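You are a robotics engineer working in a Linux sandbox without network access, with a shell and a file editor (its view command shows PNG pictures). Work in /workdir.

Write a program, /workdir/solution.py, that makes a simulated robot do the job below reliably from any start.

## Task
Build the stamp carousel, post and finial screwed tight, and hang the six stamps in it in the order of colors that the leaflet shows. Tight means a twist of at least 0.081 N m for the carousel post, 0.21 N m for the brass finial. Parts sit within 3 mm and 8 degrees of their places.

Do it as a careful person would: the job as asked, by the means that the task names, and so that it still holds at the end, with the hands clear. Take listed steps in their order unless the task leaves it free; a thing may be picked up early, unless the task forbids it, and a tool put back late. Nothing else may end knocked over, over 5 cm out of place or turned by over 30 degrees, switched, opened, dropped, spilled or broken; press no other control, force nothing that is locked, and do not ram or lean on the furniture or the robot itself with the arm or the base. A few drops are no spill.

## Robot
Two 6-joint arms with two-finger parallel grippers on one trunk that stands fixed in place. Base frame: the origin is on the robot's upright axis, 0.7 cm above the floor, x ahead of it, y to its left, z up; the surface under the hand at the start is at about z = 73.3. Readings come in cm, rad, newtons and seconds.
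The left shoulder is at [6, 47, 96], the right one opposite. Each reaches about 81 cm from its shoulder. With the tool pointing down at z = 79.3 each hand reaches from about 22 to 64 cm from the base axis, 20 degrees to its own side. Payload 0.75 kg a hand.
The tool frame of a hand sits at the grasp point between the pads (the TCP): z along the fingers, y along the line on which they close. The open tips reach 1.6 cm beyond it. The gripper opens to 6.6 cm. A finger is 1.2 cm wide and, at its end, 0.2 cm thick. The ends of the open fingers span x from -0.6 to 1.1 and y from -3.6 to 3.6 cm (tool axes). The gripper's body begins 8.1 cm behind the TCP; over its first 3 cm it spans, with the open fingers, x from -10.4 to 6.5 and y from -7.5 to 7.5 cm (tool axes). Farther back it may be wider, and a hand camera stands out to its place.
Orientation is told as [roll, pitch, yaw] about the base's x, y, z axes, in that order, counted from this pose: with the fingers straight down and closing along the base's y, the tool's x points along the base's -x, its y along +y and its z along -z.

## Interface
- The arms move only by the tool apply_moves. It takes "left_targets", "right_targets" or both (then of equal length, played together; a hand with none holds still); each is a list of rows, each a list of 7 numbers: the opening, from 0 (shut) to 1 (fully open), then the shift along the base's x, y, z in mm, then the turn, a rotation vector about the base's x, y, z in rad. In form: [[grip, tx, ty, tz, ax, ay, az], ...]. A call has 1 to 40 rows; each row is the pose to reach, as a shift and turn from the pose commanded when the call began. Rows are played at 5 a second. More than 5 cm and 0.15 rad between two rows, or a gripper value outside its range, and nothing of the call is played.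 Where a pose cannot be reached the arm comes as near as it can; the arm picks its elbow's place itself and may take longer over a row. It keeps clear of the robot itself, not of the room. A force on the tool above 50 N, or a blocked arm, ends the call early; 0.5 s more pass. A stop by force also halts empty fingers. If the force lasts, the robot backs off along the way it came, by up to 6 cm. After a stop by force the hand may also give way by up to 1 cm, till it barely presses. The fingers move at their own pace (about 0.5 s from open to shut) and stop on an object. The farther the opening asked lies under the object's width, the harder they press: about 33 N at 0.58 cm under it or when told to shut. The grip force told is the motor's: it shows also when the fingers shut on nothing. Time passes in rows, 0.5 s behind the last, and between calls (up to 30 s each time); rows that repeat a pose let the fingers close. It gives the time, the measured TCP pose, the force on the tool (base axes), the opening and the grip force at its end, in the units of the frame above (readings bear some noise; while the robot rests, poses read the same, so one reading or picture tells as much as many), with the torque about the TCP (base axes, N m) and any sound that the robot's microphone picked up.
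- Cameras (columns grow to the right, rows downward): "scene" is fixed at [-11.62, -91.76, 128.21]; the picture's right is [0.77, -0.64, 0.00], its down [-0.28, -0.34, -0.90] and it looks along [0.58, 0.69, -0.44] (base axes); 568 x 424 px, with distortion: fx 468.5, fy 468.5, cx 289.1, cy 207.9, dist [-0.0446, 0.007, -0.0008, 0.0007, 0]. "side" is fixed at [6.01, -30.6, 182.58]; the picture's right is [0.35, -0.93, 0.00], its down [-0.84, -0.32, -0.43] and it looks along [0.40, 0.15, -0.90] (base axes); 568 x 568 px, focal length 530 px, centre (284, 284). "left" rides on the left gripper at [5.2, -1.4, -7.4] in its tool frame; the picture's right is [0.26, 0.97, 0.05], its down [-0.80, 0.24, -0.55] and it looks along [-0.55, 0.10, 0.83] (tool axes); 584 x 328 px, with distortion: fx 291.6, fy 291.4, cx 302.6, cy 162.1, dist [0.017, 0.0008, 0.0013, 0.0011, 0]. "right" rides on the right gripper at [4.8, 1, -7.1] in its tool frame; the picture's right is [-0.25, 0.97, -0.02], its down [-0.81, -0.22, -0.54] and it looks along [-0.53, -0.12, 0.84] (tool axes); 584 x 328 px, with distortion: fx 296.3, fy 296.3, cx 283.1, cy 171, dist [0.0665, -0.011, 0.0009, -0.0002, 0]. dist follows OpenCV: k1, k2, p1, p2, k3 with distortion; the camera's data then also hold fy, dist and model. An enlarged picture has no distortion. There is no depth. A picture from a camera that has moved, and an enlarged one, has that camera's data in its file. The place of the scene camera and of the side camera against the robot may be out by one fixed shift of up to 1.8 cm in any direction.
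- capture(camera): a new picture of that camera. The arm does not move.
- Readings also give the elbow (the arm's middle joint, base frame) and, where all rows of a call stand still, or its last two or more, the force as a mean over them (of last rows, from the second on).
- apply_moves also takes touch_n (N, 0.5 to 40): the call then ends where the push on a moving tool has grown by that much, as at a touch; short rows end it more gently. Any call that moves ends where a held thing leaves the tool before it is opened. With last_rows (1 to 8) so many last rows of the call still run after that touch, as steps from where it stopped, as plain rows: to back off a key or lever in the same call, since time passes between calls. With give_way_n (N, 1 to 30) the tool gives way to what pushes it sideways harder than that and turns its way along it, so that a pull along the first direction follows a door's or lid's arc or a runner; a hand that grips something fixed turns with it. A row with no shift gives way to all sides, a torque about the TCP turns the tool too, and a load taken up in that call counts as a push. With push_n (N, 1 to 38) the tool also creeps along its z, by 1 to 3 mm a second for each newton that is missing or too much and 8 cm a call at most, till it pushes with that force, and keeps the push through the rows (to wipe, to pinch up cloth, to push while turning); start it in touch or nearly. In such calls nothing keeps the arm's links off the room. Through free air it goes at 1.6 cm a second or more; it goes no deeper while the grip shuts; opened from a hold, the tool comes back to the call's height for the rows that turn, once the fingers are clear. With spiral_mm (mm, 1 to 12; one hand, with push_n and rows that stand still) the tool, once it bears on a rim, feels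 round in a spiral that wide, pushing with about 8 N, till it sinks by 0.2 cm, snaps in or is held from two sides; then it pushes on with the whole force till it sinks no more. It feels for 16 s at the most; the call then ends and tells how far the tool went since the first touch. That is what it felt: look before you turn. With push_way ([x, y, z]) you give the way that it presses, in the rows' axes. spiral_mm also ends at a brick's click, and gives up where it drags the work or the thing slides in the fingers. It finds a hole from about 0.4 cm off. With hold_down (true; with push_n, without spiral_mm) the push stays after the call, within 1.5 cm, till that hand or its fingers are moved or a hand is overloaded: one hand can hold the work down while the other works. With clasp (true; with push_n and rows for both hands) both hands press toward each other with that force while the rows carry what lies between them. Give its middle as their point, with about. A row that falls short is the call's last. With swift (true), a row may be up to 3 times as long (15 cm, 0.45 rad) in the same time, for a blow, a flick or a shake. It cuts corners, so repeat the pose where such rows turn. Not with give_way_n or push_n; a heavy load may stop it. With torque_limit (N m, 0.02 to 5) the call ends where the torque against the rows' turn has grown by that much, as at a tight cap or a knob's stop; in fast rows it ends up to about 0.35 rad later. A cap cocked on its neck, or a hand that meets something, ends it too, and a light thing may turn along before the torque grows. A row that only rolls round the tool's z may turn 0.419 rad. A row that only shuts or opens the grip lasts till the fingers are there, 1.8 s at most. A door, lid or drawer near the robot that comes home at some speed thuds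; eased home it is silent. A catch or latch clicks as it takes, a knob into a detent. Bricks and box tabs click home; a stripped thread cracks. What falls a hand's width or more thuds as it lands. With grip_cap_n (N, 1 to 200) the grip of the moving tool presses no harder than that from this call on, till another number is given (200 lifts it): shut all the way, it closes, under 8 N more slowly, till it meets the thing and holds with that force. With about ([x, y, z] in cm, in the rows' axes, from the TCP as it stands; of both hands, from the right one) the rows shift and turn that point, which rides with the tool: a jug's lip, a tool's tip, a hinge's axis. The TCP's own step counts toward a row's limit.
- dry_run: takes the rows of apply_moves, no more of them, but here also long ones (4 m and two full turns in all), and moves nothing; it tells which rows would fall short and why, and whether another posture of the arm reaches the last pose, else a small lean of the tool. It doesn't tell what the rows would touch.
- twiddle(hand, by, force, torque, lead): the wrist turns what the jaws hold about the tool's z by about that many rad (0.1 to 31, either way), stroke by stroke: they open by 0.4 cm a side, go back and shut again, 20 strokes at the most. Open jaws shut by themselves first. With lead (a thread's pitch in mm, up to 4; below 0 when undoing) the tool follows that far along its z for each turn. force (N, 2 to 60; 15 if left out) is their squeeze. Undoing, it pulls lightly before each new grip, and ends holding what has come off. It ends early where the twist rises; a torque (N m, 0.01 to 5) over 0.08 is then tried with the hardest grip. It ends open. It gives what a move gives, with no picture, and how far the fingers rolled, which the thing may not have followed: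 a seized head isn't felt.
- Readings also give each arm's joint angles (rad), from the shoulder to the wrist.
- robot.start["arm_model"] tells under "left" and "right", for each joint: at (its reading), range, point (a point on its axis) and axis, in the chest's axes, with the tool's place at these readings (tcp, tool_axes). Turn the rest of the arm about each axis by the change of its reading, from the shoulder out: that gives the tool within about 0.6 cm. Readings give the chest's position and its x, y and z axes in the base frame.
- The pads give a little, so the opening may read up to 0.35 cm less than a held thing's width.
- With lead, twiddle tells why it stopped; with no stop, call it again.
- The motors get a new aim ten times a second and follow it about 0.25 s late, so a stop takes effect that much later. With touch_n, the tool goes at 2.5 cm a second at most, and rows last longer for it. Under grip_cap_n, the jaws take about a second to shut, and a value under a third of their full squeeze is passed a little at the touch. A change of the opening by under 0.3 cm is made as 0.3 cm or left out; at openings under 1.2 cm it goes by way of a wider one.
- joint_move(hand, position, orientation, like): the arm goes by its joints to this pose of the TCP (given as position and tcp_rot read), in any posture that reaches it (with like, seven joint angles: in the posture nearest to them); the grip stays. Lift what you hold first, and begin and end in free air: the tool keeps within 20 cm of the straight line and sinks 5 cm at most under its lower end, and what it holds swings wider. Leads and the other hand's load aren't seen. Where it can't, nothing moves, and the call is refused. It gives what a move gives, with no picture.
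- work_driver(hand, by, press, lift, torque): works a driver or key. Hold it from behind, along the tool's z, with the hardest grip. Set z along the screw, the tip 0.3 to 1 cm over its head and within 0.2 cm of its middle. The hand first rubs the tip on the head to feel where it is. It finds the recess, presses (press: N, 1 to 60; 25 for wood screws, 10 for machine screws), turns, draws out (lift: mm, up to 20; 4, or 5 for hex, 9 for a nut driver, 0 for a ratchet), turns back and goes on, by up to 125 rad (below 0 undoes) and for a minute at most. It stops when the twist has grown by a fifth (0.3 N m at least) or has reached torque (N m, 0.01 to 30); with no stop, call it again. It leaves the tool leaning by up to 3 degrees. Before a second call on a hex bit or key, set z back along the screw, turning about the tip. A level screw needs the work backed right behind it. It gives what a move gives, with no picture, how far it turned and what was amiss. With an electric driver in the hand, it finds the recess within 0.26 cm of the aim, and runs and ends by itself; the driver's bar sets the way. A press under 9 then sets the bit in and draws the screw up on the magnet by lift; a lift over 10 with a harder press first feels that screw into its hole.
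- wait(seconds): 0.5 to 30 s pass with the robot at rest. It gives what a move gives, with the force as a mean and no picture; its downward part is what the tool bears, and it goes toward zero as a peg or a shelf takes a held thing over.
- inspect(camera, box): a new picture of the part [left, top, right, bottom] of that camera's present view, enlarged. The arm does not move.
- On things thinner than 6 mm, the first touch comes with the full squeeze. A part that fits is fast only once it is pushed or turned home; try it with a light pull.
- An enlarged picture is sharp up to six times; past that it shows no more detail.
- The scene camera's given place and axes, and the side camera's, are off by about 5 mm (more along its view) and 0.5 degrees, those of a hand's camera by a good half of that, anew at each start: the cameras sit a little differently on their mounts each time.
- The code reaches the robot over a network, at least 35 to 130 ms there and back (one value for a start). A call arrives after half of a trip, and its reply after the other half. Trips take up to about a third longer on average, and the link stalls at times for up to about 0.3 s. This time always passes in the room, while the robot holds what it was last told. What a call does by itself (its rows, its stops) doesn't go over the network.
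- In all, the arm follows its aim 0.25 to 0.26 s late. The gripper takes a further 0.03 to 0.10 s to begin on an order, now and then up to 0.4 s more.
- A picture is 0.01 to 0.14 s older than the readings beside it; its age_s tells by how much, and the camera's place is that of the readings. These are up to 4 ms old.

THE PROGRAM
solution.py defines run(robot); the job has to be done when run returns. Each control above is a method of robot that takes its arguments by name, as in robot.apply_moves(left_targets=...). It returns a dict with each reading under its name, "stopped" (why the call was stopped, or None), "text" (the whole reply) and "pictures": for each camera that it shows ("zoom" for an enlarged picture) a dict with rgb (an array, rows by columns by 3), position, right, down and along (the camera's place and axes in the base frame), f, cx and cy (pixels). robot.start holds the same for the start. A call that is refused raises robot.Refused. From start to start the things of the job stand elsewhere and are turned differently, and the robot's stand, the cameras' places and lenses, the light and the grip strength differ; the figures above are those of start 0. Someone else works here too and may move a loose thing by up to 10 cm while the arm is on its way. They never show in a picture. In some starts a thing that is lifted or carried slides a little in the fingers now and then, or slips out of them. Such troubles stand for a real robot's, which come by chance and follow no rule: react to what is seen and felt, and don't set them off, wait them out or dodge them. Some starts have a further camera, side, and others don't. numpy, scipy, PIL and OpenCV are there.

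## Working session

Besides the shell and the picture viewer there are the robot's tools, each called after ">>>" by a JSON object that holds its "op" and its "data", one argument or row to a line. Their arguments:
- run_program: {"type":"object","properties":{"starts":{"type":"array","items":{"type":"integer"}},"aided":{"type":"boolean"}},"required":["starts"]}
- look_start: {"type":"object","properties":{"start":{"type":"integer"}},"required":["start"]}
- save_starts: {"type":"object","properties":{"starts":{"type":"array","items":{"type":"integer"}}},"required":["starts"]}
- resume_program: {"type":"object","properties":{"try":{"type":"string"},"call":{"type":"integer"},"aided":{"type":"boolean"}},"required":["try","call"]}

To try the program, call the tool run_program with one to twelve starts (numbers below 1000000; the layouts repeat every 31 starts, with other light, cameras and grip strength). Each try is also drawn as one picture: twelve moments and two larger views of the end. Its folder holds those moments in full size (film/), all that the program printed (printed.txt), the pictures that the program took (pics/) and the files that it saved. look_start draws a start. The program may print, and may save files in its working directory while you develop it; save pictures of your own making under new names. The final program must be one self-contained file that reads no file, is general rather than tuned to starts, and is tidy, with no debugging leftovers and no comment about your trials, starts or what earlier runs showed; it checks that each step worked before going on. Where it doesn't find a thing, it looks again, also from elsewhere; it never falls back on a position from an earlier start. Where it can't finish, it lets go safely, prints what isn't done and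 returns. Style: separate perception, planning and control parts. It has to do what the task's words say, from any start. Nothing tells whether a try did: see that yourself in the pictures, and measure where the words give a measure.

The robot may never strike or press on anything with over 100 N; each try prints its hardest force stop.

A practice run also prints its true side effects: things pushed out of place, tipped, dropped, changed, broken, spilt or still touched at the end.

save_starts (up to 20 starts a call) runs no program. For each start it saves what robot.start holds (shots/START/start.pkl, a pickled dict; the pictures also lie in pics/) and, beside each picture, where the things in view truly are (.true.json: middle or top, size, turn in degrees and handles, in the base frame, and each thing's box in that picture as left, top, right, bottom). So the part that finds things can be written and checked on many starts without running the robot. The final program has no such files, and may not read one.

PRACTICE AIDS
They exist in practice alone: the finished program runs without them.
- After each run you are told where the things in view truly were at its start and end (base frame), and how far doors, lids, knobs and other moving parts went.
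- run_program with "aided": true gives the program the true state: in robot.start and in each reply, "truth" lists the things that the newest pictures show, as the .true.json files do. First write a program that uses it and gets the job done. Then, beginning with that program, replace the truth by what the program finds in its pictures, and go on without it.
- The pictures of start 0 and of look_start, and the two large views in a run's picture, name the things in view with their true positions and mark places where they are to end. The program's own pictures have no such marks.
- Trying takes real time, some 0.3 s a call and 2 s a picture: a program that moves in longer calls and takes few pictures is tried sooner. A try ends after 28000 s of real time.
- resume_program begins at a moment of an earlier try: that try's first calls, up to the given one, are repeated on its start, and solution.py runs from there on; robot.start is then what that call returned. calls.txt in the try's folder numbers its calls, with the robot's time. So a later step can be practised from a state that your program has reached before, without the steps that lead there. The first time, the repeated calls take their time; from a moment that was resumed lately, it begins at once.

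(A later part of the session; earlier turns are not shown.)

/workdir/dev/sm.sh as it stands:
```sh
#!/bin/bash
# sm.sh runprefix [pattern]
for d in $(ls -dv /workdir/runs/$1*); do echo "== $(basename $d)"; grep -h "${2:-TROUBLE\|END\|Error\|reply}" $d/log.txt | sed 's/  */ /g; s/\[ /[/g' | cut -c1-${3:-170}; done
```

>>> {"op": "run_program", "data": {
  "starts": [39,46,49,50,51,52],
  "aided": true
}}

```text
start 39: the program ran to its end; ended at 1443 s after 956 calls; force stops 0; side effects: none; picture: runs/046_start39/film.png
truly, at the start (base frame, cm): carousel foot middle [45.3, -6.8, 76.1], turned -94.0 degrees; stamp holder disc middle [51.8, -37.4, 75.7], turned 89.0 degrees; red office stamp middle [57.2, 28.2, 77.8], turned 97.0 degrees; yellow office stamp middle [31.9, 20.9, 77.8], turned -167.0 degrees; green office stamp middle [42.4, 41.0, 77.8], turned 79.0 degrees; blue office stamp middle [42.7, 25.3, 78.3], turned -116.0 degrees; white office stamp middle [44.8, 8.7, 77.8], turned -37.0 degrees; black office stamp middle [51.0, 21.2, 78.3], turned 168.0 degrees; carousel post middle [27.3, -28.6, 81.1], turned -97.0 degrees; brass finial middle [37.2, -29.2, 76.1], turned 49.0 degrees; stamp board middle [45.0, 27.2, 74.9], turned -93.0 degrees; carousel board middle [36.7, -37.4, 75.3], turned -92.0 degrees
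truly, at the end (base frame, cm): carousel foot middle [31.8, -5.9, 76.1], turned -118.0 degrees; stamp holder disc middle [31.8, -5.9, 87.3], turned 136.0 degrees; red office stamp middle [30.6, -10.6, 86.0], turned -14.0 degrees; yellow office stamp middle [35.3, -9.3, 86.0], turned 46.0 degrees; green office stamp middle [36.5, -4.6, 86.0], turned 105.0 degrees; blue office stamp middle [33.0, -1.3, 86.0], turned 166.0 degrees; white office stamp middle [28.3, -2.6, 86.0], turned -134.0 degrees; black office stamp middle [27.2, -7.2, 86.0], turned 105.0 degrees; carousel post middle [31.8, -5.9, 82.8], turned -177.0 degrees; brass finial middle [31.8, -5.9, 89.0], turned -10.0 degrees; carousel board middle [36.7, -37.4, 75.3], turned -92.0 degrees; stamp board middle [45.0, 27.2, 74.9], turned -93.0 degrees
left: [] worst mm/yaw/tilt [0.9 1.  0. ] order [1 1 1 1 1]

start 46: the program ran to its end; ended at 1408 s after 892 calls; force stops 0; side effects: none; picture: runs/046_start46/film.png
truly, at the start (base frame, cm): carousel foot middle [41.4, 4.0, 74.9], turned 153.0 degrees; stamp holder disc middle [49.9, -42.7, 74.8], turned -33.0 degrees; white office stamp middle [52.6, 33.2, 77.2], turned 150.0 degrees; yellow office stamp middle [34.0, 13.2, 74.6], turned -156.0 degrees; green office stamp middle [25.3, 31.3, 76.7], turned 81.0 degrees; blue office stamp middle [46.5, 40.2, 77.2], turned -165.0 degrees; red office stamp middle [42.6, 29.1, 77.2], turned 33.0 degrees; black office stamp middle [26.2, 24.0, 76.7], turned 53.0 degrees; carousel post middle [37.6, -20.7, 80.2], turned -83.0 degrees; brass finial middle [38.7, -27.5, 75.0], turned 155.0 degrees; stamp board middle [42.6, 30.3, 73.7], turned -85.0 degrees; carousel leaflet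 middle [70.0, -6.2, 86.7], turned -86.0 degrees; carousel board middle [44.2, -31.7, 74.2], turned -109.0 degrees
truly, at the end (base frame, cm): carousel foot middle [34.4, -5.3, 74.9], turned 133.0 degrees; stamp holder disc middle [34.4, -5.3, 86.6], turned 25.0 degrees; white office stamp middle [34.0, -10.3, 85.2], turned 176.0 degrees; yellow office stamp middle [38.5, -8.2, 85.2], turned -125.0 degrees; green office stamp middle [38.9, -3.2, 85.2], turned 118.0 degrees; blue office stamp middle [34.8, -0.3, 85.2], turned 175.0 degrees; red office stamp middle [30.3, -2.5, 85.2], turned 53.0 degrees; black office stamp middle [29.9, -7.4, 85.2], turned -65.0 degrees; carousel post middle [34.4, -5.3, 81.9], turned 75.0 degrees; brass finial middle [34.4, -5.3, 88.3], turned -142.0 degrees; carousel board middle [44.2, -31.7, 74.2], turned -109.0 degrees; stamp board middle [42.6, 30.3, 73.7], turned -85.0 degrees
left: [] worst mm/yaw/tilt [0.6 3.  0. ] order [1 1 1 1 1]

start 49: the program ran to its end; ended at 1372 s after 971 calls; force stops 0; side effects: none; picture: runs/046_start49/film.png
truly, at the start (base frame, cm): carousel foot middle [39.6, 2.3, 76.2], turned 152.0 degrees; stamp holder disc middle [49.4, -18.7, 76.1], turned 122.0 degrees; white office stamp middle [52.8, 31.8, 78.5], turned -4.0 degrees; yellow office stamp middle [45.7, 45.3, 78.5], turned 36.0 degrees; green office stamp middle [33.3, 44.2, 78.5], turned -87.0 degrees; blue office stamp middle [34.5, 33.1, 78.5], turned -142.0 degrees; red office stamp middle [58.9, 40.8, 77.9], turned -82.0 degrees; black office stamp middle [60.8, 22.9, 77.9], turned 159.0 degrees; carousel post middle [37.5, -32.5, 81.4], turned -4.0 degrees; brass finial middle [47.7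, -43.4, 76.2], turned 142.0 degrees; stamp board middle [44.1, 36.0, 75.0], turned -93.0 degrees
truly, at the end (base frame, cm): carousel foot middle [38.8, -4.3, 76.2], turned 141.0 degrees; stamp holder disc middle [38.8, -4.2, 87.8], turned 135.0 degrees; white office stamp middle [37.5, -9.0, 86.4], turned -13.0 degrees; yellow office stamp middle [42.3, -7.7, 86.4], turned 45.0 degrees; green office stamp middle [43.6, -3.0, 86.4], turned -74.0 degrees; blue office stamp middle [40.1, 0.6, 86.4], turned -13.0 degrees; red office stamp middle [35.3, -0.8, 86.4], turned -135.0 degrees; black office stamp middle [34.0, -5.6, 86.4], turned 105.0 degrees; carousel post middle [38.8, -4.3, 83.1], turned -163.0 degrees; brass finial middle [38.8, -4.3, 89.5], turned -68.0 degrees; stamp board middle [44.1, 36.0, 75.0], turned -93.0 degrees; carousel board middle [50.6, -32.2, 75.4], turned -41.0 degrees
left: [] worst mm/yaw/tilt [1.2 2.  0. ] order [1 1 1 1 1]

start 50: the program ran to its end; ended at 1355 s after 878 calls; force stops 0; side effects: none; picture: runs/046_start50/film.png
truly, at the start (base frame, cm): carousel foot middle [47.9, -7.6, 75.7], turned -50.0 degrees; stamp holder disc middle [57.0, -41.7, 75.5], turned -35.0 degrees; red office stamp middle [36.6, 11.4, 77.6], turned -31.0 degrees; yellow office stamp middle [57.1, 27.9, 77.6], turned -107.0 degrees; green office stamp middle [33.8, 24.7, 78.2], turned 102.0 degrees; blue office stamp middle [51.4, 39.6, 77.6], turned -18.0 degrees; white office stamp middle [38.5, 29.3, 78.2], turned 63.0 degrees; black office stamp middle [28.5, 31.7, 77.6], turned -173.0 degrees; carousel post middle [39.2, -29.1, 81.4], turned -71.0 degrees; brass finial middle [40.5, -47.1, 75.7],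 turned -6.0 degrees; stamp board middle [43.5, 25.4, 74.3], turned -91.0 degrees; carousel board middle [48.9, -35.0, 74.8], turned -84.0 degrees
truly, at the end (base frame, cm): carousel foot middle [36.6, -6.6, 75.7], turned -48.0 degrees; stamp holder disc middle [36.6, -6.6, 88.4], turned 21.0 degrees; red office stamp middle [35.7, -12.1, 86.9], turned 170.0 degrees; yellow office stamp middle [40.8, -10.0, 86.9], turned -131.0 degrees; green office stamp middle [41.7, -4.7, 86.9], turned -68.0 degrees; blue office stamp middle [37.5, -1.2, 86.9], turned -9.0 degrees; white office stamp middle [32.4, -3.1, 86.9], turned 50.0 degrees; black office stamp middle [31.4, -8.6, 86.9], turned -70.0 degrees; carousel post middle [36.6, -6.6, 83.3], turned -117.0 degrees; brass finial middle [36.6, -6.6, 90.3], turned 33.0 degrees; carousel board middle [48.9, -35.0, 74.8], turned -84.0 degrees; stamp board middle [43.5, 25.4, 74.3], turned -91.0 degrees
Trouble the disc is not where it was seen
left: [] worst mm/yaw/tilt [1.4 2.  0. ] order [1 1 1 1 1]

start 51: the program ran to its end; ended at 1176 s after 816 calls; force stops 0; side effects: none; picture: runs/046_start51/film.png
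truly, at the start (base frame, cm): carousel foot middle [48.4, -8.4, 75.1], turned 50.0 degrees; stamp holder disc middle [56.1, -43.8, 75.0], turned 60.0 degrees; red office stamp middle [40.4, 23.2, 77.6], turned 124.0 degrees; yellow office stamp middle [55.2, 35.6, 77.0], turned 155.0 degrees; green office stamp middle [32.7, 24.1, 77.6], turned -115.0 degrees; blue office stamp middle [48.2, 37.2, 77.0], turned -73.0 degrees; white office stamp middle [52.3, 9.6, 77.0], turned -111.0 degrees; black office stamp middle [26.8, 4.5, 77.0], turned 69.0 degrees; carousel post middle [40.4, -30.0, 80.8], turned -66.0 degrees; brass finial middle [58.7, -31.8, 75.2], turned -115.0 degrees; stamp board middle [40.7, 22.5, 73.8], turned -83.0 degrees; carousel board middle [48.8, -40.0, 74.3], turned -86.0 degrees
truly, at the end (base frame, cm): carousel foot middle [35.6, -7.9, 75.1], turned 46.0 degrees; stamp holder disc middle [35.6, -7.9, 87.9], turned 117.0 degrees; red office stamp middle [32.6, -12.4, 86.3], turned 148.0 degrees; yellow office stamp middle [38.1, -12.8, 86.3], turned -153.0 degrees; green office stamp middle [41.1, -8.1, 86.3], turned 89.0 degrees; blue office stamp middle [38.6, -3.2, 86.3], turned 148.0 degrees; white office stamp middle [33.1, -3.1, 86.3], turned -154.0 degrees; black office stamp middle [30.2, -7.7, 86.3], turned 87.0 degrees; carousel post middle [35.6, -7.9, 82.7], turned 72.0 degrees; brass finial middle [35.6, -7.9, 89.7], turned -74.0 degrees; carousel board middle [48.8, -40.0, 74.3], turned -86.0 degrees; stamp board middle [40.7, 22.5, 73.8], turned -83.0 degrees
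left: [] worst mm/yaw/tilt [1.5 2.  0. ] order [1 1 1 1 1]

start 52: the program ran to its end; ended at 1510 s after 1016 calls; force stops 0; side effects: none; picture: runs/046_start52/film.png
truly, at the start (base frame, cm): carousel foot middle [45.5, -6.7, 75.1], turned 129.0 degrees; stamp holder disc middle [33.2, -42.6, 74.9], turned -74.0 degrees; red office stamp middle [30.2, 33.5, 74.7], turned -134.0 degrees; yellow office stamp middle [31.5, 13.0, 76.9], turned 105.0 degrees; green office stamp middle [48.8, 10.7, 76.9], turned 79.0 degrees; blue office stamp middle [48.7, 31.3, 77.4], turned -122.0 degrees; white office stamp middle [36.9, 12.9, 74.7], turned 125.0 degrees; black office stamp middle [37.3, 28.5, 77.4], turned -13.0 degrees; carousel post middle [39.8, -25.3, 80.4], turned -3.0 degrees; brass finial middle [44.8, -28.9, 75.1], turned -77.0 degrees; stamp board middle [44.4, 27.4, 73.8], turned -101.0 degrees; carousel board middle [43.1, -36.1, 74.3], turned -110.0 degrees; carousel leaflet middle [71.8, -15.1, 86.8], turned -96.0 degrees
truly, at the end (base frame, cm): carousel foot middle [34.2, -7.0, 75.1], turned 117.0 degrees; stamp holder disc middle [34.2, -7.0, 87.1], turned -95.0 degrees; red office stamp middle [33.7, -12.1, 85.7], turned 175.0 degrees; yellow office stamp middle [38.4, -10.0, 85.7], turned 56.0 degrees; green office stamp middle [38.8, -4.8, 85.7], turned -65.0 degrees; blue office stamp middle [34.6, -1.9, 85.7], turned 176.0 degrees; white office stamp middle [30.0, -4.0, 85.7], turned -125.0 degrees; black office stamp middle [29.5, -9.1, 85.7], turned 114.0 degrees; carousel post middle [34.2, -7.0, 82.3], turned 105.0 degrees; brass finial middle [34.2, -7.0, 88.9], turned -128.0 degrees; carousel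 board middle [43.0, -36.2, 74.3], turned -110.0 degrees; stamp board middle [44.5, 27.2, 73.8], turned -101.0 degrees
left: [] worst mm/yaw/tilt [0.9 1.  0. ] order [1 1 1 1 1]
```

```bash
cd /workdir/dev && ./sm.sh 046 "TROUBLE\|Error\|heard\|SITS False" 130; cat lg.sh; ls ../runs/046_start50 | head -30
```

```text
== 046_start39
[667] SITS False [0.4 1.7 2.4] [0. 0. 0.] TRUE tan 0.2 rad 2.2 dz -1.3 yaw 0 tilt 0
[814] SITS False [-0.1 1.6 3.2] [0. 0. 0.] TRUE tan 0.9 rad 0.1 dz -1.3 yaw 0 tilt 0
[895] SITS False [0.1 1.5 1.7] [0. 0. 1.5] TRUE tan 0.3 rad 0.5 dz -1.3 yaw 1 tilt 0
== 046_start46
[531] SITS False [-0.3 -4.1 1. ] [0. 0. 1.5] TRUE tan -0.0 rad -0.2 dz -1.4 yaw 2 tilt 0
[724] SITS False [-0.2 -1.1 -3.3] [0. 0. 0.] TRUE tan 0.4 rad 0.7 dz -1.4 yaw 0 tilt 0
[838] SITS False [-0.2 1.6 1.9] [0. 0. 0.] TRUE tan 0.2 rad 0.4 dz -1.4 yaw -1 tilt 0
== 046_start49
[906] SITS False [1.6 1.9 2.8] [0. 0. 1.] TRUE tan -0.1 rad 0.2 dz -1.4 yaw 2 tilt 0
== 046_start50
[627] TROUBLE the disc is not where it was seen
== 046_start51
== 046_start52
#!/bin/bash
# lg.sh run_start from to [width]
awk -v a=${2:-0} -v b=${3:-99999} '/^\[/{n=substr($1,2)+0} n>=a&&n<=b' /workdir/runs/$1/log.txt | sed 's/  */ /g; s/\[ /[/g' | cut -c1-${4:-220}
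calls.pkl
calls.txt
ck_1.pkl
ck_165.pkl
ck_295.pkl
ck_324.pkl
ck_462.pkl
ck_499.pkl
ck_586.pkl
ck_68.pkl
ck_747.pkl
ck_783.pkl
ck_819.pkl
ck_853.pkl
film
film.png
log.txt
pics
printed.txt
solution.py
views.pkl
```

```bash
cd /workdir/dev && ./lg.sh 046_start39 800 816 170; echo; ./lg.sh 046_start46 518 532 170; echo;  ./lg.sh 046_start50 615 630 170; grep -h "SITS" ../runs/046_start*/log.txt | sed 's/  */ /g' | cut -c1-110 | awk 'NR%2==0'
```

```text
[801] settle True 5 [0.5 0.8 -0.3]
[802] move err [0.5 -0.9 0.3] left p[28.63 -2.57 89.78] lean[2.87 -10.42] F[-7.6 16. -2.8] M[-0.34 -0.1 0.04] w2.16 g33
[804] fit q0.89 s0.6 white p[28.57 -2.37 83.95] lean[-0.01 -0.02] yaw46 s0.923 d [-0. 0.1 0.2] vsT [1 2 2] Tyaw -135 tilt 0
[804] in hand [0.36 -0.02 0.84] [-10.8 0.1 -56.3] w 2.16
[804] fit q0.78 s0.4 disc p[31.93 -5.66 86.76] lean[0. 0.] yaw76 s0.923 d [0. -0.3 0.1] vsT [1 2 2] Tyaw 136 tilt 0
[804] fit q0.55 s0.4 disc p[31.92 -5.66 86.75] lean[0. 0.] yaw52 s0.923 d [-0. 0. -0.] vsT [1 2 2] Tyaw 136 tilt 0
[804] fit q0.52 s0.5 disc p[31.93 -5.66 86.76] lean[0. 0.] yaw64 s0.923 d [0. 0.1 0.1] vsT [1 2 2] Tyaw 136 tilt 0
[804] fit q0.60 s0.4 disc p[31.92 -5.66 86.76] lean[0. 0.] yaw86 s0.923 d [-0.1 0. 0.1] vsT [1 2 2] Tyaw 136 tilt 0
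[804] fit q0.48 s0.4 disc p[31.93 -5.66 86.75] lean[0. 0.] yaw99 s0.923 d [0. 0. -0.] vsT [1 2 2] Tyaw 136 tilt 0
[806] settle True 2 [0.1 0.2 1.3]
[807] move err [0.7 -1.2 4.1] left p[28.65 -2.65 89.44] lean[3.06 -10.83] F[-1.7 5.4 4.2] M[0.45 0.22 0.04] w2.16 g33
[809] move err [0.6 -1.2 -0.1] left p[28.57 -2.24 92.24] lean[3.05 -10.72] F[0.4 0.2 -6.6] M[-0.33 -0.18 0. ] w3.86 g0
[810] move err [0.7 0.1 0.4] left p[28.48 -1.66 95.21] lean[3.04 -10.73] F[0.5 -0.7 -7.7] M[-0.32 -0.21 0. ] w3.86 g0
[812] go left [1.17 0.35 1.36 -0.01 1.13 0.41] [-1.2 0.4 0.6]
[814] fit q0.81 s0.6 disc p[31.86 -5.7 86.81] lean[0. 0.] yaw76 s0.923 d [-0.7 -0.4 0.6] vsT [1 2 3] Tyaw 136 tilt 0
[814] fit q0.92 s0.8 white p[28.31 -2.23 83.53] lean[0. 0.] yaw46 s0.923 d [-2.9 2.8 -0.4] vsT [-1 3 6] Tyaw -134 tilt 0
[814] SITS False [-0.1 1.6 3.2] [0. 0. 0.] TRUE tan 0.9 rad 0.1 dz -1.3 yaw 0 tilt 0
[816] go left [-0.09 -0.39 2.03 -0. 1.4 0. ] [-1.1 0.2 -1.1]

[518] move err [1.1 0.5 -1.5] left p[39.55 -2.69 89.16] lean[-10.77 -31.46] F[21.7 -20.9 -2.9] M[0.29 0.23 -0.28] w2.26 g32
[520] fit q0.69 s0.5 green p[39.41 -3.01 82.73] lean[0.3 -0.02] yaw115 s0.959 d [0.1 0.2 0. ] vsT [4 0 -1] Tyaw 116 tilt 2
[520] in hand [0.45 0.03 1.21] [-33.2 0.3 -46.7] w 2.26
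[520] fit q0.75 s0.3 disc p[34.81 -5.16 85.89] lean[0. 0.] yaw85 s0.959 d [-0.4 -0.2 -0.4] vsT [4 1 1] Tyaw 25 tilt 0
[520] fit q0.41 s0.4 disc p[34.8 -5.17 85.89] lean[0. 0.] yaw63 s0.959 d [-0.1 -0.1 -0. ] vsT [4 1 1] Tyaw 25 tilt 0
[520] fit q0.49 s0.4 disc p[34.83 -5.17 85.89] lean[0. 0.] yaw75 s0.959 d [0.1 -0.1 0. ] vsT [4 1 1] Tyaw 25 tilt 0
[520] fit q0.40 s0.3 disc p[34.8 -5.17 85.88] lean[0. 0.] yaw97 s0.959 d [-0.1 -0.1 -0.1] vsT [4 1 0] Tyaw 25 tilt 0
[520] fit q0.43 s0.4 disc p[34.81 -5.17 85.89] lean[0. 0.] yaw108 s0.959 d [-0. -0.1 -0. ] vsT [4 1 1] Tyaw 25 tilt 0
[523] settle True 3 [0.3 0.4 0.5]
[524] move err [-0.8 -0.7 1. ] left p[39.29 -2.82 88.67] lean[-10.28 -31.75] F[0.4 0.9 5.5] M[0.17 0.18 -0.16] w2.26 g33
[526] move err [-0.2 -0.6 -1.7] left p[39.81 -1.23 90.94] lean[-10.49 -31.68] F[17.6 -17.8 -2.6] M[-0.24 -0.18 0.32] w3.86 g0
[527] move err [0. -1.6 -0.3] left p[40.36 0.28 93.35] lean[-10.41 -31.81] F[17.7 -19. -2.2] M[-0.24 -0.24 0.29] w3.86 g0
[529] go left [0.88 0.79 0.78 0.03 1.27 2.87] [-0.2 0.8 0.1]
[531] fit q0.65 s0.6 disc p[34.89 -5.19 85.9 ] lean[0. 0.] yaw85 s0.959 d [0.7 -0.3 0.1] vsT [5 1 1] Tyaw 25 tilt 0
[531] fit q0.33 s0.6 disc p[34.9 -5.18 85.91] lean[0. 0.] yaw63 s0.959 d [0.1 0.1 0.2] vsT [5 1 1] Tyaw 25 tilt 0
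[531] fit q0.39 s0.6 disc p[34.89 -5.17 85.93] lean[0. 0.] yaw73 s0.959 d [0. 0.3 0.3] vsT [5 1 1] Tyaw 25 tilt 0
[531] fit q0.41 s0.6 disc p[34.9 -5.17 85.92] lean[0. 0.] yaw97 s0.959 d [0.2 0.2 0.2] vsT [5 1 1] Tyaw 25 tilt 0
[531] fit q0.35 s0.7 disc p[34.91 -5.17 85.93] lean[0. 0.] yaw107 s0.959 d [0.2 0.2 0.4] vsT [5 1 1] Tyaw 25 tilt 0
[531] fit q0.48 s0.4 green p[39.02 -3.22 82.26] lean[0. 0.] yaw117 s0.959 d [-1.9 -0.4 0.1] vsT [1 0 3] Tyaw 117 tilt 0
[531] fit q0.48 s0.4 green p[39.02 -3.22 82.26] lean[0. 0.] yaw117 s0.959 d [-2. -0.4 0. ] vsT [1 0 3] Tyaw 117 tilt 0
[531] SITS False [-0.3 -4.1 1. ] [0. 0. 1.5] TRUE tan -0.0 rad -0.2 dz -1.4 yaw 2 tilt 0

[615] move err [0.4 0.2 2.3] right p[34.85 8.55 83.88] lean[31.2 8.29] F[-8.2 -19.3 3.7] M[-0.31 0.05 -0.15] w4.07 g0
[616] move err [0.1 0.4 1.1] right p[36.44 8.99 81.27] lean[30.99 8.26] F[-8.3 -21.4 4.3] M[-0.23 -0.03 -0.11] w4.07 g0
[618] fit q0.84 s0.4 red p[36.48 8.93 74.57] lean[-0.22 0.31] yaw2 s1.044 d [-1.3 -0.3 0.9] vsT [-1 -5 5] Tyaw 1 tilt 0
[620] settle True 2 [-0. 0.6 -0.8]
[621] shut -0.13 right p[36.36 9.09 81.12] lean[30.77 8.3 ] F[5.5 13.4 5. ] M[-0.4 0.22 -0.18] w2.48 g33
[622] move err [-0.6 0.5 -3.1] right p[36.3 9.15 85.8 ] lean[30.58 8.35] F[1.1 1.3 -8.7] M[0.32 -0.16 0.14] w2.48 g33
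[624] fit q0.56 s0.3 red p[36.43 9.19 79.29] lean[-0.32 -0.23] yaw1 s1.044 d [1. 0.4 0.4] vsT [-1 -5 5] Tyaw 1 tilt 0
[624] fit q0.61 s0.3 red p[36.44 9.22 79.3 ] lean[-0.48 -0.54] yaw0 s1.044 d [1. 0.5 0.5] vsT [-1 -5 5] Tyaw 1 tilt 0
[624] fit q0.51 s0.3 red p[36.32 9.12 79.3 ] lean[0.66 0.75] yaw2 s1.044 d [0.5 0.2 4. ] vsT [-1 -5 5] Tyaw 1 tilt 0
[624] fit q0.59 s0.3 red p[36.32 9.17 79.29] lean[0.84 0.22] yaw1 s1.044 d [0.5 0.4 7.4] vsT [-1 -5 5] Tyaw 1 tilt 0
[624] in hand [0.36 -0.02 0.8 ] [-31.3 -0.7 -48. ] w 2.48
[625] go right [0.85 0.15 1.93 -0.61 0.72 1.14] [1. -1.4 0.4]
[627] fit q0.58 s0.3 red p[41.49 -18.85 86.9 ] lean[-0.5 -0.07] yaw-11 s1.044 d [0.2 0.1 -0. ] vsT [-4 -7 3] Tyaw -9 tilt 1
[627] fit q0.63 s0.3 red p[41.51 -18.83 86.91] lean[-0.86 -0.26] yaw-12 s1.044 d [0.2 0.2 0. ] vsT [-4 -6 3] Tyaw -9 tilt 1
[627] fit q0.62 s0.3 red p[41.49 -18.85 86.9 ] lean[-0.47 -0.09] yaw-11 s1.044 d [0.2 0.1 3.5] vsT [-4 -7 3] Tyaw -9 tilt 1
[627] fit q0.64 s0.3 red p[41.33 -18.87 86.9 ] lean[1.21 0.33] yaw-10 s1.044 d [-0.3 0.2 6.9] vsT [-5 -6 3] Tyaw -9 tilt 1
[627] in hand [0.36 -0. 0.8 ] [-31. -1. -48.2] w 2.48
[627] fit q0.00 s0.0 disc p[36.22 -7.31 88. ] lean[0. -0.] yaw81 s1.044 d [0. 0. 0.] vsT [-4 -7 4] Tyaw 21 tilt 0
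[627] fit q0.00 s0.0 disc p[36.22 -7.31 88. ] lean[0. -0.] yaw81 s1.044 d [0. 0. 0.] vsT [-4 -7 4] Tyaw 21 tilt 0
[627] fit q0.00 s0.0 disc p[36.22 -7.31 88. ] lean[0. -0.] yaw58 s1.044 d [0. 0. 0.] vsT [-4 -7 4] Tyaw 21 tilt 0
[627] fit q0.00 s0.0 disc p[36.22 -7.31 88. ] lean[0. -0.] yaw69 s1.044 d [0. 0. 0.] vsT [-4 -7 4] Tyaw 21 tilt 0
[627] fit q0.00 s0.0 disc p[36.22 -7.31 88. ] lean[0. -0.] yaw92 s1.044 d [0. 0. 0.] vsT [-4 -7 4] Tyaw 21 tilt 0
[627] fit q0.00 s0.0 disc p[36.22 -7.31 88. ] lean[0. -0.] yaw104 s1.044 d [0. 0. 0.] vsT [-4 -7 4] Tyaw 21 tilt 0
[627] TROUBLE the disc is not where it was seen
[630] go right [0.16 0.46 1.71 0.64 1.13 -2.03] [0.1 -0.4 0.2]
[667] SITS False [0.4 1.7 2.4] [0. 0. 0.] TRUE tan 0.2 rad 2.2 dz -1.3 yaw 0 tilt 0
[725] SITS True [0.6 1.1 2.1] [0. 0. 1.5] TRUE tan 0.3 rad 0.5 dz -1.3 yaw 1 tilt 0
[814] SITS False [-0.1 1.6 3.2] [0. 0. 0.] TRUE tan 0.9 rad 0.1 dz -1.3 yaw 0 tilt 0
[883] SITS True [ 0.2 -0.4 -1.1] [0. 0. 0.] TRUE tan 0.6 rad -0.4 dz -1.3 yaw 0 tilt 0
[892] SITS True [ 0.7 0.4 -0.3] [0. 0. 0.] TRUE tan 0.2 rad 0.8 dz -1.3 yaw 0 tilt 0
[898] SITS True [ 0.2 -0.3 -0.7] [0. 0. 0.] TRUE tan 0.2 rad -0.2 dz -1.3 yaw -1 tilt 0
[905] SITS True [ 0.3 -0.4 -0.9] [0. 0. 0.] TRUE tan 0.6 rad -0.4 dz -1.3 yaw 0 tilt 0
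[936] SITS True [-0.3 1.1 1.4] [0. 0. 0.] TRUE tan 0.5 rad 0.8 dz -1.3 yaw -1 tilt 0
[942] SITS True [ 0.1 0.3 -0.5] [0. 0. 0.] TRUE tan 0.3 rad 0.5 dz -1.3 yaw -0 tilt 0
[949] SITS True [-0.4 -0.3 -0.8] [0. 0. 1.] TRUE tan -0.6 rad 0.1 dz -1.3 yaw 0 tilt 0
[531] SITS False [-0.3 -4.1 1. ] [0. 0. 1.5] TRUE tan -0.0 rad -0.2 dz -1.4 yaw 2 tilt 0
[645] SITS True [ 0.4 -0.2 -0.8] [0. 0. 0.] TRUE tan 0.9 rad -0.4 dz -1.4 yaw 0 tilt 0
[724] SITS False [-0.2 -1.1 -3.3] [0. 0. 0.] TRUE tan 0.4 rad 0.7 dz -1.4 yaw 0 tilt 0
[783] SITS True [0. 1.3 1.6] [0. 0. 0.] TRUE tan 0.2 rad 0.4 dz -1.4 yaw -1 tilt 0
[824] SITS True [-0.7 0.9 1.7] [0. 0. 2.5] TRUE tan 0.4 rad 0.7 dz -1.4 yaw 3 tilt 0
[831] SITS True [-0.2 -0.4 -0.9] [0. 0. 0.] TRUE tan 0.6 rad 0.4 dz -1.4 yaw 1 tilt 0
[838] SITS False [-0.2 1.6 1.9] [0. 0. 0.] TRUE tan 0.2 rad 0.4 dz -1.4 yaw -1 tilt 0
[867] SITS True [-0.4 0.1 -0.1] [ 0. 0. -1.5] TRUE tan -0.6 rad -0.2 dz -1.4 yaw -2 tilt 0
[875] SITS True [ 0.5 -0.1 -0.7] [0. 0. 0.] TRUE tan 0.2 rad 0.4 dz -1.4 yaw 0 tilt 0
[881] SITS True [ 0. -0.1 0.4] [0. 0. 0.] TRUE tan -0.0 rad -0.2 dz -1.4 yaw 0 tilt 0
[888] SITS True [0.7 0.2 0.6] [0. 0. 0.] TRUE tan -0.4 rad 0.3 dz -1.4 yaw 0 tilt 0
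[733] SITS True [0.3 0.8 1.8] [0. 0. 0.] TRUE tan -0.6 rad -0.0 dz -1.4 yaw -1 tilt 0
[821] SITS True [0.3 0.4 0.2] [ 0. 0. -1.] TRUE tan 0.8 rad 0.2 dz -1.4 yaw -1 tilt 0
[901] SITS True [0. 0.6 0.8] [0. 0. 1.] TRUE tan -0.1 rad 1.1 dz -1.4 yaw 2 tilt 0
[909] SITS True [0.3 0.8 1.8] [0. 0. 0.] TRUE tan -0.8 rad -0.8 dz -1.4 yaw 0 tilt 0
[915] SITS True [0.2 0.5 0.5] [ 0. 0. -1.] TRUE tan -0.1 rad 0.2 dz -1.4 yaw 0 tilt 0
[922] SITS True [0.1 0.6 0.9] [0. 0. 1.5] TRUE tan -0.1 rad 1.1 dz -1.4 yaw 2 tilt 0
[951] SITS True [0.9 0.9 1.9] [0. 0. 0.] TRUE tan 0.9 rad -0.1 dz -1.4 yaw 1 tilt 0
[957] SITS True [0.1 0.5 0.6] [0. 0. 2.] TRUE tan 0.1 rad 0.2 dz -1.4 yaw 2 tilt 0
[964] SITS True [ 0.4 -0.1 0.1] [0. 0. 0.] TRUE tan -0.8 rad -0.8 dz -1.4 yaw 0 tilt 0
[498] SITS True [-0.1 0.1 0.4] [0. 0. 1.] TRUE tan 0.5 rad 0.1 dz -1.5 yaw 1 tilt 0
[746] SITS True [-0.3 0.7 -0.3] [ 0. 0. -1.] TRUE tan 0.3 rad 1.4 dz -1.5 yaw -1 tilt 0
[818] SITS True [ 0.3 0.3 -0.8] [0. 0. 0.] TRUE tan 0.7 rad 0.4 dz -1.5 yaw -1 tilt 0
[857] SITS True [-0.6 0.2 0.6] [0. 0. 1.] TRUE tan 0.5 rad 0.1 dz -1.5 yaw 1 tilt 0
[864] SITS True [-0.2 0.7 -0.4] [0. 0. 0.] TRUE tan 0.3 rad 1.4 dz -1.5 yaw -1 tilt 0
[871] SITS True [ 0.2 0.3 -0.6] [ 0. 0. -1.] TRUE tan 0.7 rad 0.4 dz -1.5 yaw -1 tilt 0
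[567] SITS True [ 0. -0.7 -2.3] [0. 0. 2.5] TRUE tan 0.1 rad 0.8 dz -1.6 yaw 2 tilt 0
[681] SITS True [ 0. 0.3 -1.1] [0. 0. 1.] TRUE tan 0.6 rad -0.2 dz -1.6 yaw 1 tilt 0
[751] SITS True [-0.4 0.1 -0.4] [ 0. 0. -1.5] TRUE tan -0.5 rad -0.2 dz -1.6 yaw -1 tilt 0
[796] SITS True [ 0.3 -0.2 -2.3] [0. 0. 1.5] TRUE tan -0.8 rad 0.8 dz -1.6 yaw 2 tilt 0
[802] SITS True [ 0.1 0.1 -0.7] [0. 0. 1.] TRUE tan 0.6 rad -0.2 dz -1.6 yaw 1 tilt 0
[809] SITS True [-0.1 -0.2 0. ] [ 0. 0. -1.] TRUE tan -0.5 rad -0.2 dz -1.6 yaw -1 tilt 0
[704] SITS True [-0.5 0.3 1.5] [0. 0. 0.] TRUE tan -0.5 rad -0.3 dz -1.4 yaw 0 tilt 0
[854] SITS True [0.3 0.4 1. ] [0. 0. 0.] TRUE tan 0.5 rad -0.1 dz -1.4 yaw 0 tilt 0
[956] SITS True [0.5 0.2 0.8] [0. 0. 0.] TRUE tan 0.5 rad 0.3 dz -1.4 yaw 0 tilt 0
[995] SITS True [-0.7 0.3 1.4] [0. 0. 0.] TRUE tan -0.5 rad -0.3 dz -1.4 yaw 0 tilt 0
[1002] SITS True [0.3 0.5 0.9] [0. 0. 0.] TRUE tan 0.5 rad -0.1 dz -1.4 yaw 0 tilt 0
[1009] SITS True [0.5 0.2 1.1] [0. 0. 0.] TRUE tan 0.5 rad 0.3 dz -1.4 yaw 0 tilt 0
```

```bash
cd /workdir/dev && cat src/25_fit.py
```

```text
# ======================================================================================
# Perception: fitting a shape to the edges in pictures
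# ======================================================================================

def in_sight(view, points, others):
    """Which points the picture shows, clear of its border, the fingers and other things."""
    pixels = view.project(points)
    clear = ((pixels > 4) & (pixels < view.size - 5)).all(axis=1)
    to_tool = inverse(view.tool)
    hand = hand_solid(round(view.opening, 1))
    clear[clear] = ~hand.hides(place(to_tool, view.eye), place(to_tool, points[clear]), 0.12)
    for other in [*others, *view.carried]:
        if np.any(norm(np.cross(unit(points - view.eye), other.middle - view.eye)) < other.reach + 0.5):
            clear[clear] = ~other.hides(view.eye, points[clear], 0.08)
    return clear


def edge_points(view, thing, count):
    """Points spread over the edges that a thing shows, the edges' way in the picture, and which are on its outline."""
    starts, ends, outline = thing.shape.edges_seen(thing.own(view.eye))
    starts, ends = thing.points(starts), thing.points(ends)
    spans = view.project(ends) - view.project(starts)
    way = np.r_[0, np.cumsum(norm(unit(ends - view.eye) - unit(starts - view.eye)))]
    stations = np.interp((np.arange(count) + 0.5) / count * way[-1], way, np.arange(len(way)))
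    edge = stations.astype(int)
    points = starts[edge] + (stations - edge)[:, None] * (ends - starts)[edge]
    bare = ~thing.hides(view.eye, points, -0.04)
    return points[bare], unit(spans[edge[bare]]), outline[edge[bare]]


def share_in_sight(view, thing, others):
    """How much of a thing's outline a picture shows."""
    starts, ends, outline = thing.shape.edges_seen(thing.own(view.eye))
    clear = in_sight(view, thing.points((starts + ends)[outline] / 2), others)
    return np.average(clear, weights=norm(ends - starts)[outline])


class EdgeProbes:
    """Short lines across a thing's expected edges in one picture, and the edges that they meet."""

    HALF = 22

    def __init__(self, view, thing, others, count):
        points, along, outline = edge_points(view, thing, count)
        keep = in_sight(view, points, others)
        self.share = keep.sum() / max(len(keep), 1)
        if self.share < 0.25:
            points, along, outline = edge_points(view, thing, 3 * count)
            keep = in_sight(view, points, others)
        self.view, self.points, self.along, self.outline = view, points[keep], along[keep], outline[keep]
        self.across = self.along[:, ::-1] * [1, -1]
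        self.pixels = view.project(self.points)
        self.density = view.focal[0] / norm(thing.middle - view.eye)
        slopes = np.column_stack([np.sum((view.project(self.points + 0.01 * axis) - self.pixels) * self.across, axis=1)
                                  for axis in np.eye(3)]) / 0.01
        lever = self.points - thing.pose[:3, 3]
        self.jacobian = np.column_stack([slopes, np.cross(lever, slopes), np.sum(lever * slopes, axis=1)])
        self.step = self.strength = self.fine = None

    def feel(self, reach):
        """Looks for edges up to `reach` pixels to either side."""
        self.step = max(reach / self.HALF, 0.7)
        offsets = np.arange(-self.HALF - 2, self.HALF + 3) * self.step
        lines = self.pixels[:, None] + offsets[:, None] * self.across[:, None]
        image = self.view.softened(self.step)
        sideways = max(self.step, 1.5) * self.along[:, None]
        before, middle, after = (sample(image, lines + k * sideways) for k in (-1, 0, 1))
        mean = (before + middle + after) / 3
        rise = norm(mean[:, 2:] - mean[:, :-2])
        slant = norm(after - before)[:, 2:-2] * self.step / max(self.step, 1.5)
        low, top, high = rise[:, :-2], rise[:, 1:-1], rise[:, 2:]
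        contrast = np.maximum(top - 1.5 * slant, 0) * (top > low) * (top >= high)
        self.strength = (contrast ** 2 / (contrast ** 2 + 7.0 ** 2)
                         * (0.6 + 0.4 * top / np.maximum(top.max(axis=1, keepdims=True), 1e-6))).astype(np.float32)
        self.fine = (np.arange(-self.HALF, self.HALF + 1) + peak_offset(low, top, high)) * self.step


class Fit:
    """A thing's pose (and size) fitted to pictures.

    `spread` tells how far the guess may be out: three shifts and three turns in `axes`, and the size.
    `quality` is the share of the outline in sight that lies on edges, `seen` how many whole outlines are in sight.
    `gone` tells that the newest picture should show the thing there and does not.
    """

    VIEW_ERROR = 0.05
    SHARES = (1.0, 0.4, 0.12, 0.04)     # of the spread, over which one round after the other searches

    def __init__(self, guess, views, spread, others=(), axes=np.eye(3), count=160):
        self.thing, self.views, self.others, self.count = guess.at(guess.pose), views, others, count
        self.basis = np.eye(7)
        self.basis[:3, :3] = self.basis[3:6, 3:6] = axes[:3, :3]
        self.basis *= spread
        self.moved = np.zeros(7)
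        self.quality, self.seen, self.gone = 0.0, 0.0, False

    @property
    def evidence(self):
        return self.quality * self.seen / (self.seen + 0.4)

    @property
    def convincing(self):
        return self.quality > 0.25 and self.seen > 0.02 and not self.gone

    def solve(self, shares=SHARES):
        dice = np.random.default_rng(0)
        for share in shares:
            probes = [EdgeProbes(view, self.thing, self.others, self.count) for view in self.views
                      if any(view.shows(point, -self.thing.reach / 2) for point in self.thing.skin[::25])]
            probes = [own for own in probes if len(own.points) >= 8]
            if not probes:
                self.quality = self.seen = 0.0
                break
            self._improve(probes, share, dice)
        return self

    def _improve(self, probes, share, dice):
        blocks = []
        for k, own in enumerate(probes):
            block = np.zeros((len(own.points), 7 + 2 * len(probes)))
            block[:, :7] = own.jacobian @ self.basis
            block[:, 7 + 2 * k:9 + 2 * k] = own.across * own.density * self.VIEW_ERROR * (len(probes) > 1)
            own.feel(2.2 * share * np.percentile(norm(block[:, :7]), 80) + 0.1 * own.density)
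            blocks.append(block)
        jacobian = np.vstack(blocks)
        strength, fine = np.vstack([own.strength for own in probes]), np.vstack([own.fine for own in probes])
        steps = np.concatenate([np.full(len(own.points), own.step) for own in probes])
        blur = np.concatenate([np.full(len(own.points), max(0.7 * own.step, 0.015 * own.density)) for own in probes])
        outline = np.concatenate([own.outline for own in probes])
        weights = np.where(outline, 0.25, 0.12)
        prior = np.r_[self.moved, np.zeros(2 * len(probes))]
        change = np.zeros(len(prior))
        change[:7] = self._search(jacobian[:, :7] / steps[:, None], strength * weights[:, None], share, dice)
        for width in (3.0, 2.4, 1.9, 1.5, 1.2, 1.0):
            off = fine - (jacobian @ change)[:, None]
            pull = strength * np.exp(-0.5 * (off / (width * blur[:, None])) ** 2)
            trust = weights / (pull.sum(axis=1) + 0.15) / (width * blur) ** 2
            change += np.linalg.solve((jacobian.T * trust * pull.sum(axis=1)) @ jacobian + np.eye(len(prior)),
                                      jacobian.T @ (trust * np.sum(pull * off, axis=1)) - prior - change)
        hits = np.max(strength * (abs(off) < 2 * blur[:, None]), axis=1)
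        self.quality = np.sum(hits * outline) / max(outline.sum(), 1)
        self.seen, newest = sum(own.share for own in probes), probes[-1]
        self.gone = newest.share > 0.15 and hits[-len(newest.outline):] @ newest.outline < 0.2 * newest.outline.sum()
        self.moved += change[:7]
        step = self.basis @ change[:7]
        self.thing.pose = shifted(turned(self.thing.pose, step[3:6]), step[:3])
        self.thing.scale *= 1 + step[6]

    def _search(self, jacobian, strength, share, dice):
        """The change that lays most probes on edges, by ever narrower random search."""
        best, rows = np.zeros((1, 7)), np.arange(len(strength)) * strength.shape[1]
        for size, width in ((1.0, 2.5), (0.4, 1.6), (0.15, 1.1)):
            gain = np.minimum(cv2.GaussianBlur(strength, (13, 1), width) * 2.5 * width, strength.max(axis=1)[:, None])
            gain[:, [0, -1]] = 0
            tries = np.vstack([best, best[dice.integers(len(best), size=300)] + dice.normal(0, size * share, (300, 7))])
            columns = np.clip(tries @ jacobian.T + EdgeProbes.HALF + 0.5, 0, 2 * EdgeProbes.HALF).astype(int)
            scores = 2 * gain.ravel()[rows + columns].sum(axis=1) - 0.5 * np.sum((tries + self.moved) ** 2, axis=1)
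            best = tries[np.argsort(-scores)[:6]]
        return best[0]


def freedom(level=0.0, height=0.0, tilt=0.0, yaw=0.0, size=0.0):
    """The spread of a fit."""
    return np.array([level, level, height, tilt, tilt, yaw, size])


def straightened(thing):
    return thing.at(turned(thing.pose, turn_onto(thing.pose[:3, 2], UP), thing.middle))


def look_alikes(thing):
    """Other poses in which the thing has much the same outline, and how much more they are free to turn."""
    if thing.kind == "disc":
        return [(turned(thing.pose, yaw * thing.pose[:3, 2]), freedom(yaw=0.05)) for yaw in (-0.4, -0.2, 0.2, 0.4)]
    if thing.kind == "finial":
        turns = [thing.pose[:3, :3] @ heading(k * np.pi / 4) * 0.5 for k in range(8)]
        return [(turned(thing.pose, turn, thing.middle), freedom(tilt=0.15)) for turn in turns]
    return []


def refit(guess, views, spread, others, axes=np.eye(3), mishaps=()):
    """A fit near the guess; or, if clearly better, one of a look-alike, a wider search or a pose after a mishap."""
    def fit_from(pose, spread, shares=Fit.SHARES):
        return Fit(guess.at(pose), views, spread, others, axes).solve(shares)

    def winner(rivals, margin):
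        rival = max([fit, *rivals], key=lambda own: own.evidence)
        return rival if rival.quality > max(fit.quality + margin, 0.4) and rival.seen > 0.15 else fit

    fit = fit_from(guess.pose, spread)
    if fit.quality < 0.6:
        fit = winner([fit_from(guess.pose, 3 * spread, (*Fit.SHARES, 0.015))]
                     + [fit_from(pose, spread) for pose in mishaps], 0.12)
    if fit.quality < 0.8 and spread[3:6].any():
        fit = winner([fit_from(pose, spread + more) for pose, more in look_alikes(fit.thing)],
                     0.12 if len(views) > 1 else 0.17)
    return fit
```

```bash
cd /workdir/dev && cat h_log.py && cat t34.py | head -30; ls t3*.py
```

```text
# ---- development harness
import pickle,time,sys,os,traceback
cv2.setNumThreads(1)
np.set_printoptions(precision=2,suppress=True,linewidth=200)
_LOG=None;TRUTH={};VIEWS=[];CALLS=[];NCALL=[0]
def log(*a):
    global _LOG
    if _LOG is None: _LOG=open('log.txt','w')
    print('[%d]'%NCALL[0],*a,file=_LOG,flush=True)
_call=Link.call
_std=('_position','_tcp_rot','_ft_force','_mean force','_moment','_gripper_width','_finger_force','_joint angles','_elbow')
def _logged(self,name,**k):
    NCALL[0]+=1
    r=_call(self,name,**k)
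    CALLS.append((NCALL[0],name,k,{a:b for a,b in r.items() if a not in('pictures','text')}))
    TRUTH.update({t['name']:t for t in r.get('truth',[])})
    x={a:b for a,b in r.items() if b is not None and not a.endswith(_std) and a not in('text','clock','truth','pictures','taken','chest position','chest axes','stops so far') and 'allow a turn' not in a and 'stopped in' not in a and name!='inspect'}
    if x: log('   reply',name,{a:b for a,b in k.items() if 'targets' not in a},x)
    return r
Link.call=_logged
_view0=Arm._view
def _v(self,p):
    v=_view0(self,p);v.number=NCALL[0];v.side=self.side;VIEWS.append(v);return v
Arm._view=_v
def state(a): return '%s p%s lean%s F%s M%s w%.2f g%.0f'%(a.side,a.pose[:3,3],np.degrees(a.pose[:2,2]),a.read('ft_force'),a.read('moment'),a.opening,a.read('finger_force'))
NAMES={'carousel foot':'foot','carousel post':'post','stamp holder disc':'disc','brass finial':'finial',**{c+' office stamp':c for c in COLOURS}}
LONG={v:k for k,v in NAMES.items()}
def tr(n): t=TRUTH.get(LONG[n]);return t and 'TRUE %s %s yaw %s tilt %s z %s'%(n,t['centre'],t['yaw'],t['tilt'],t['foot_top_z'])
def show(t): return '%s p%s lean%s yaw%.0f s%.3f'%(t.name,t.pose[:3,3],np.degrees(t.pose[:2,2]),np.degrees(azimuth(t.pose[:3,0])),t.scale)
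def _mod(): sys.modules.setdefault(__name__,type(sys)(__name__)).__dict__.update(globals())
def dump(o,f): _mod();pickle.dump(o,open(f,'wb'))
def undump(f): _mod();return pickle.load(open(f,'rb'))
Link.__getstate__=lambda s:{'robot':None}
Thing.__getstate__=lambda s:(s.name,s.scale,s.pose)
Thing.__setstate__=lambda s,x:s.__init__(*x)
# replay the survey after call 707 of 045_start39 and some first surveys
from util import *
d='/workdir/runs/045_start39';V=load(d+'/views.pkl');job,T=load(d+'/ck_667.pkl');sc=job.scene
v=[v for v in V if v.number==707][0];sc.put([t for t in v.fits if t.name=='disc'][0]);sc.put([t for t in v.fits if t.name=='red'][0])
W=[v for v in V if 707<v.number<=780];t0=time.time()
print(Survey(sc,W).run(False),time.time()-t0,[(n,sc.things[n].pose[:3,3]) for n in COLOURS if n in sc.things],[round(sc.peril(t.middle)) for t in sc.others()],sc.peril(np.array([16.9,-58.3,0])))
for d in ('045_start31','045_start46','041_start29'):
    cks=sorted(glob.glob('/workdir/runs/'+d+'/ck_*.pkl'),key=lambda f:int(f[:-4].split('_')[-1]));old=load(cks[2])[0].scene;sc=load(cks[1])[0].scene
    print(d,Survey(sc,old.first_views).run(False),{n:round(norm(t.middle-old.things[n].middle),1) for n,t in sc.things.items() if n in old.things},[round(sc.peril(t.middle)) for t in sc.others()])
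t3.py
t30.py
t31.py
t32.py
t33.py
t34.py
```

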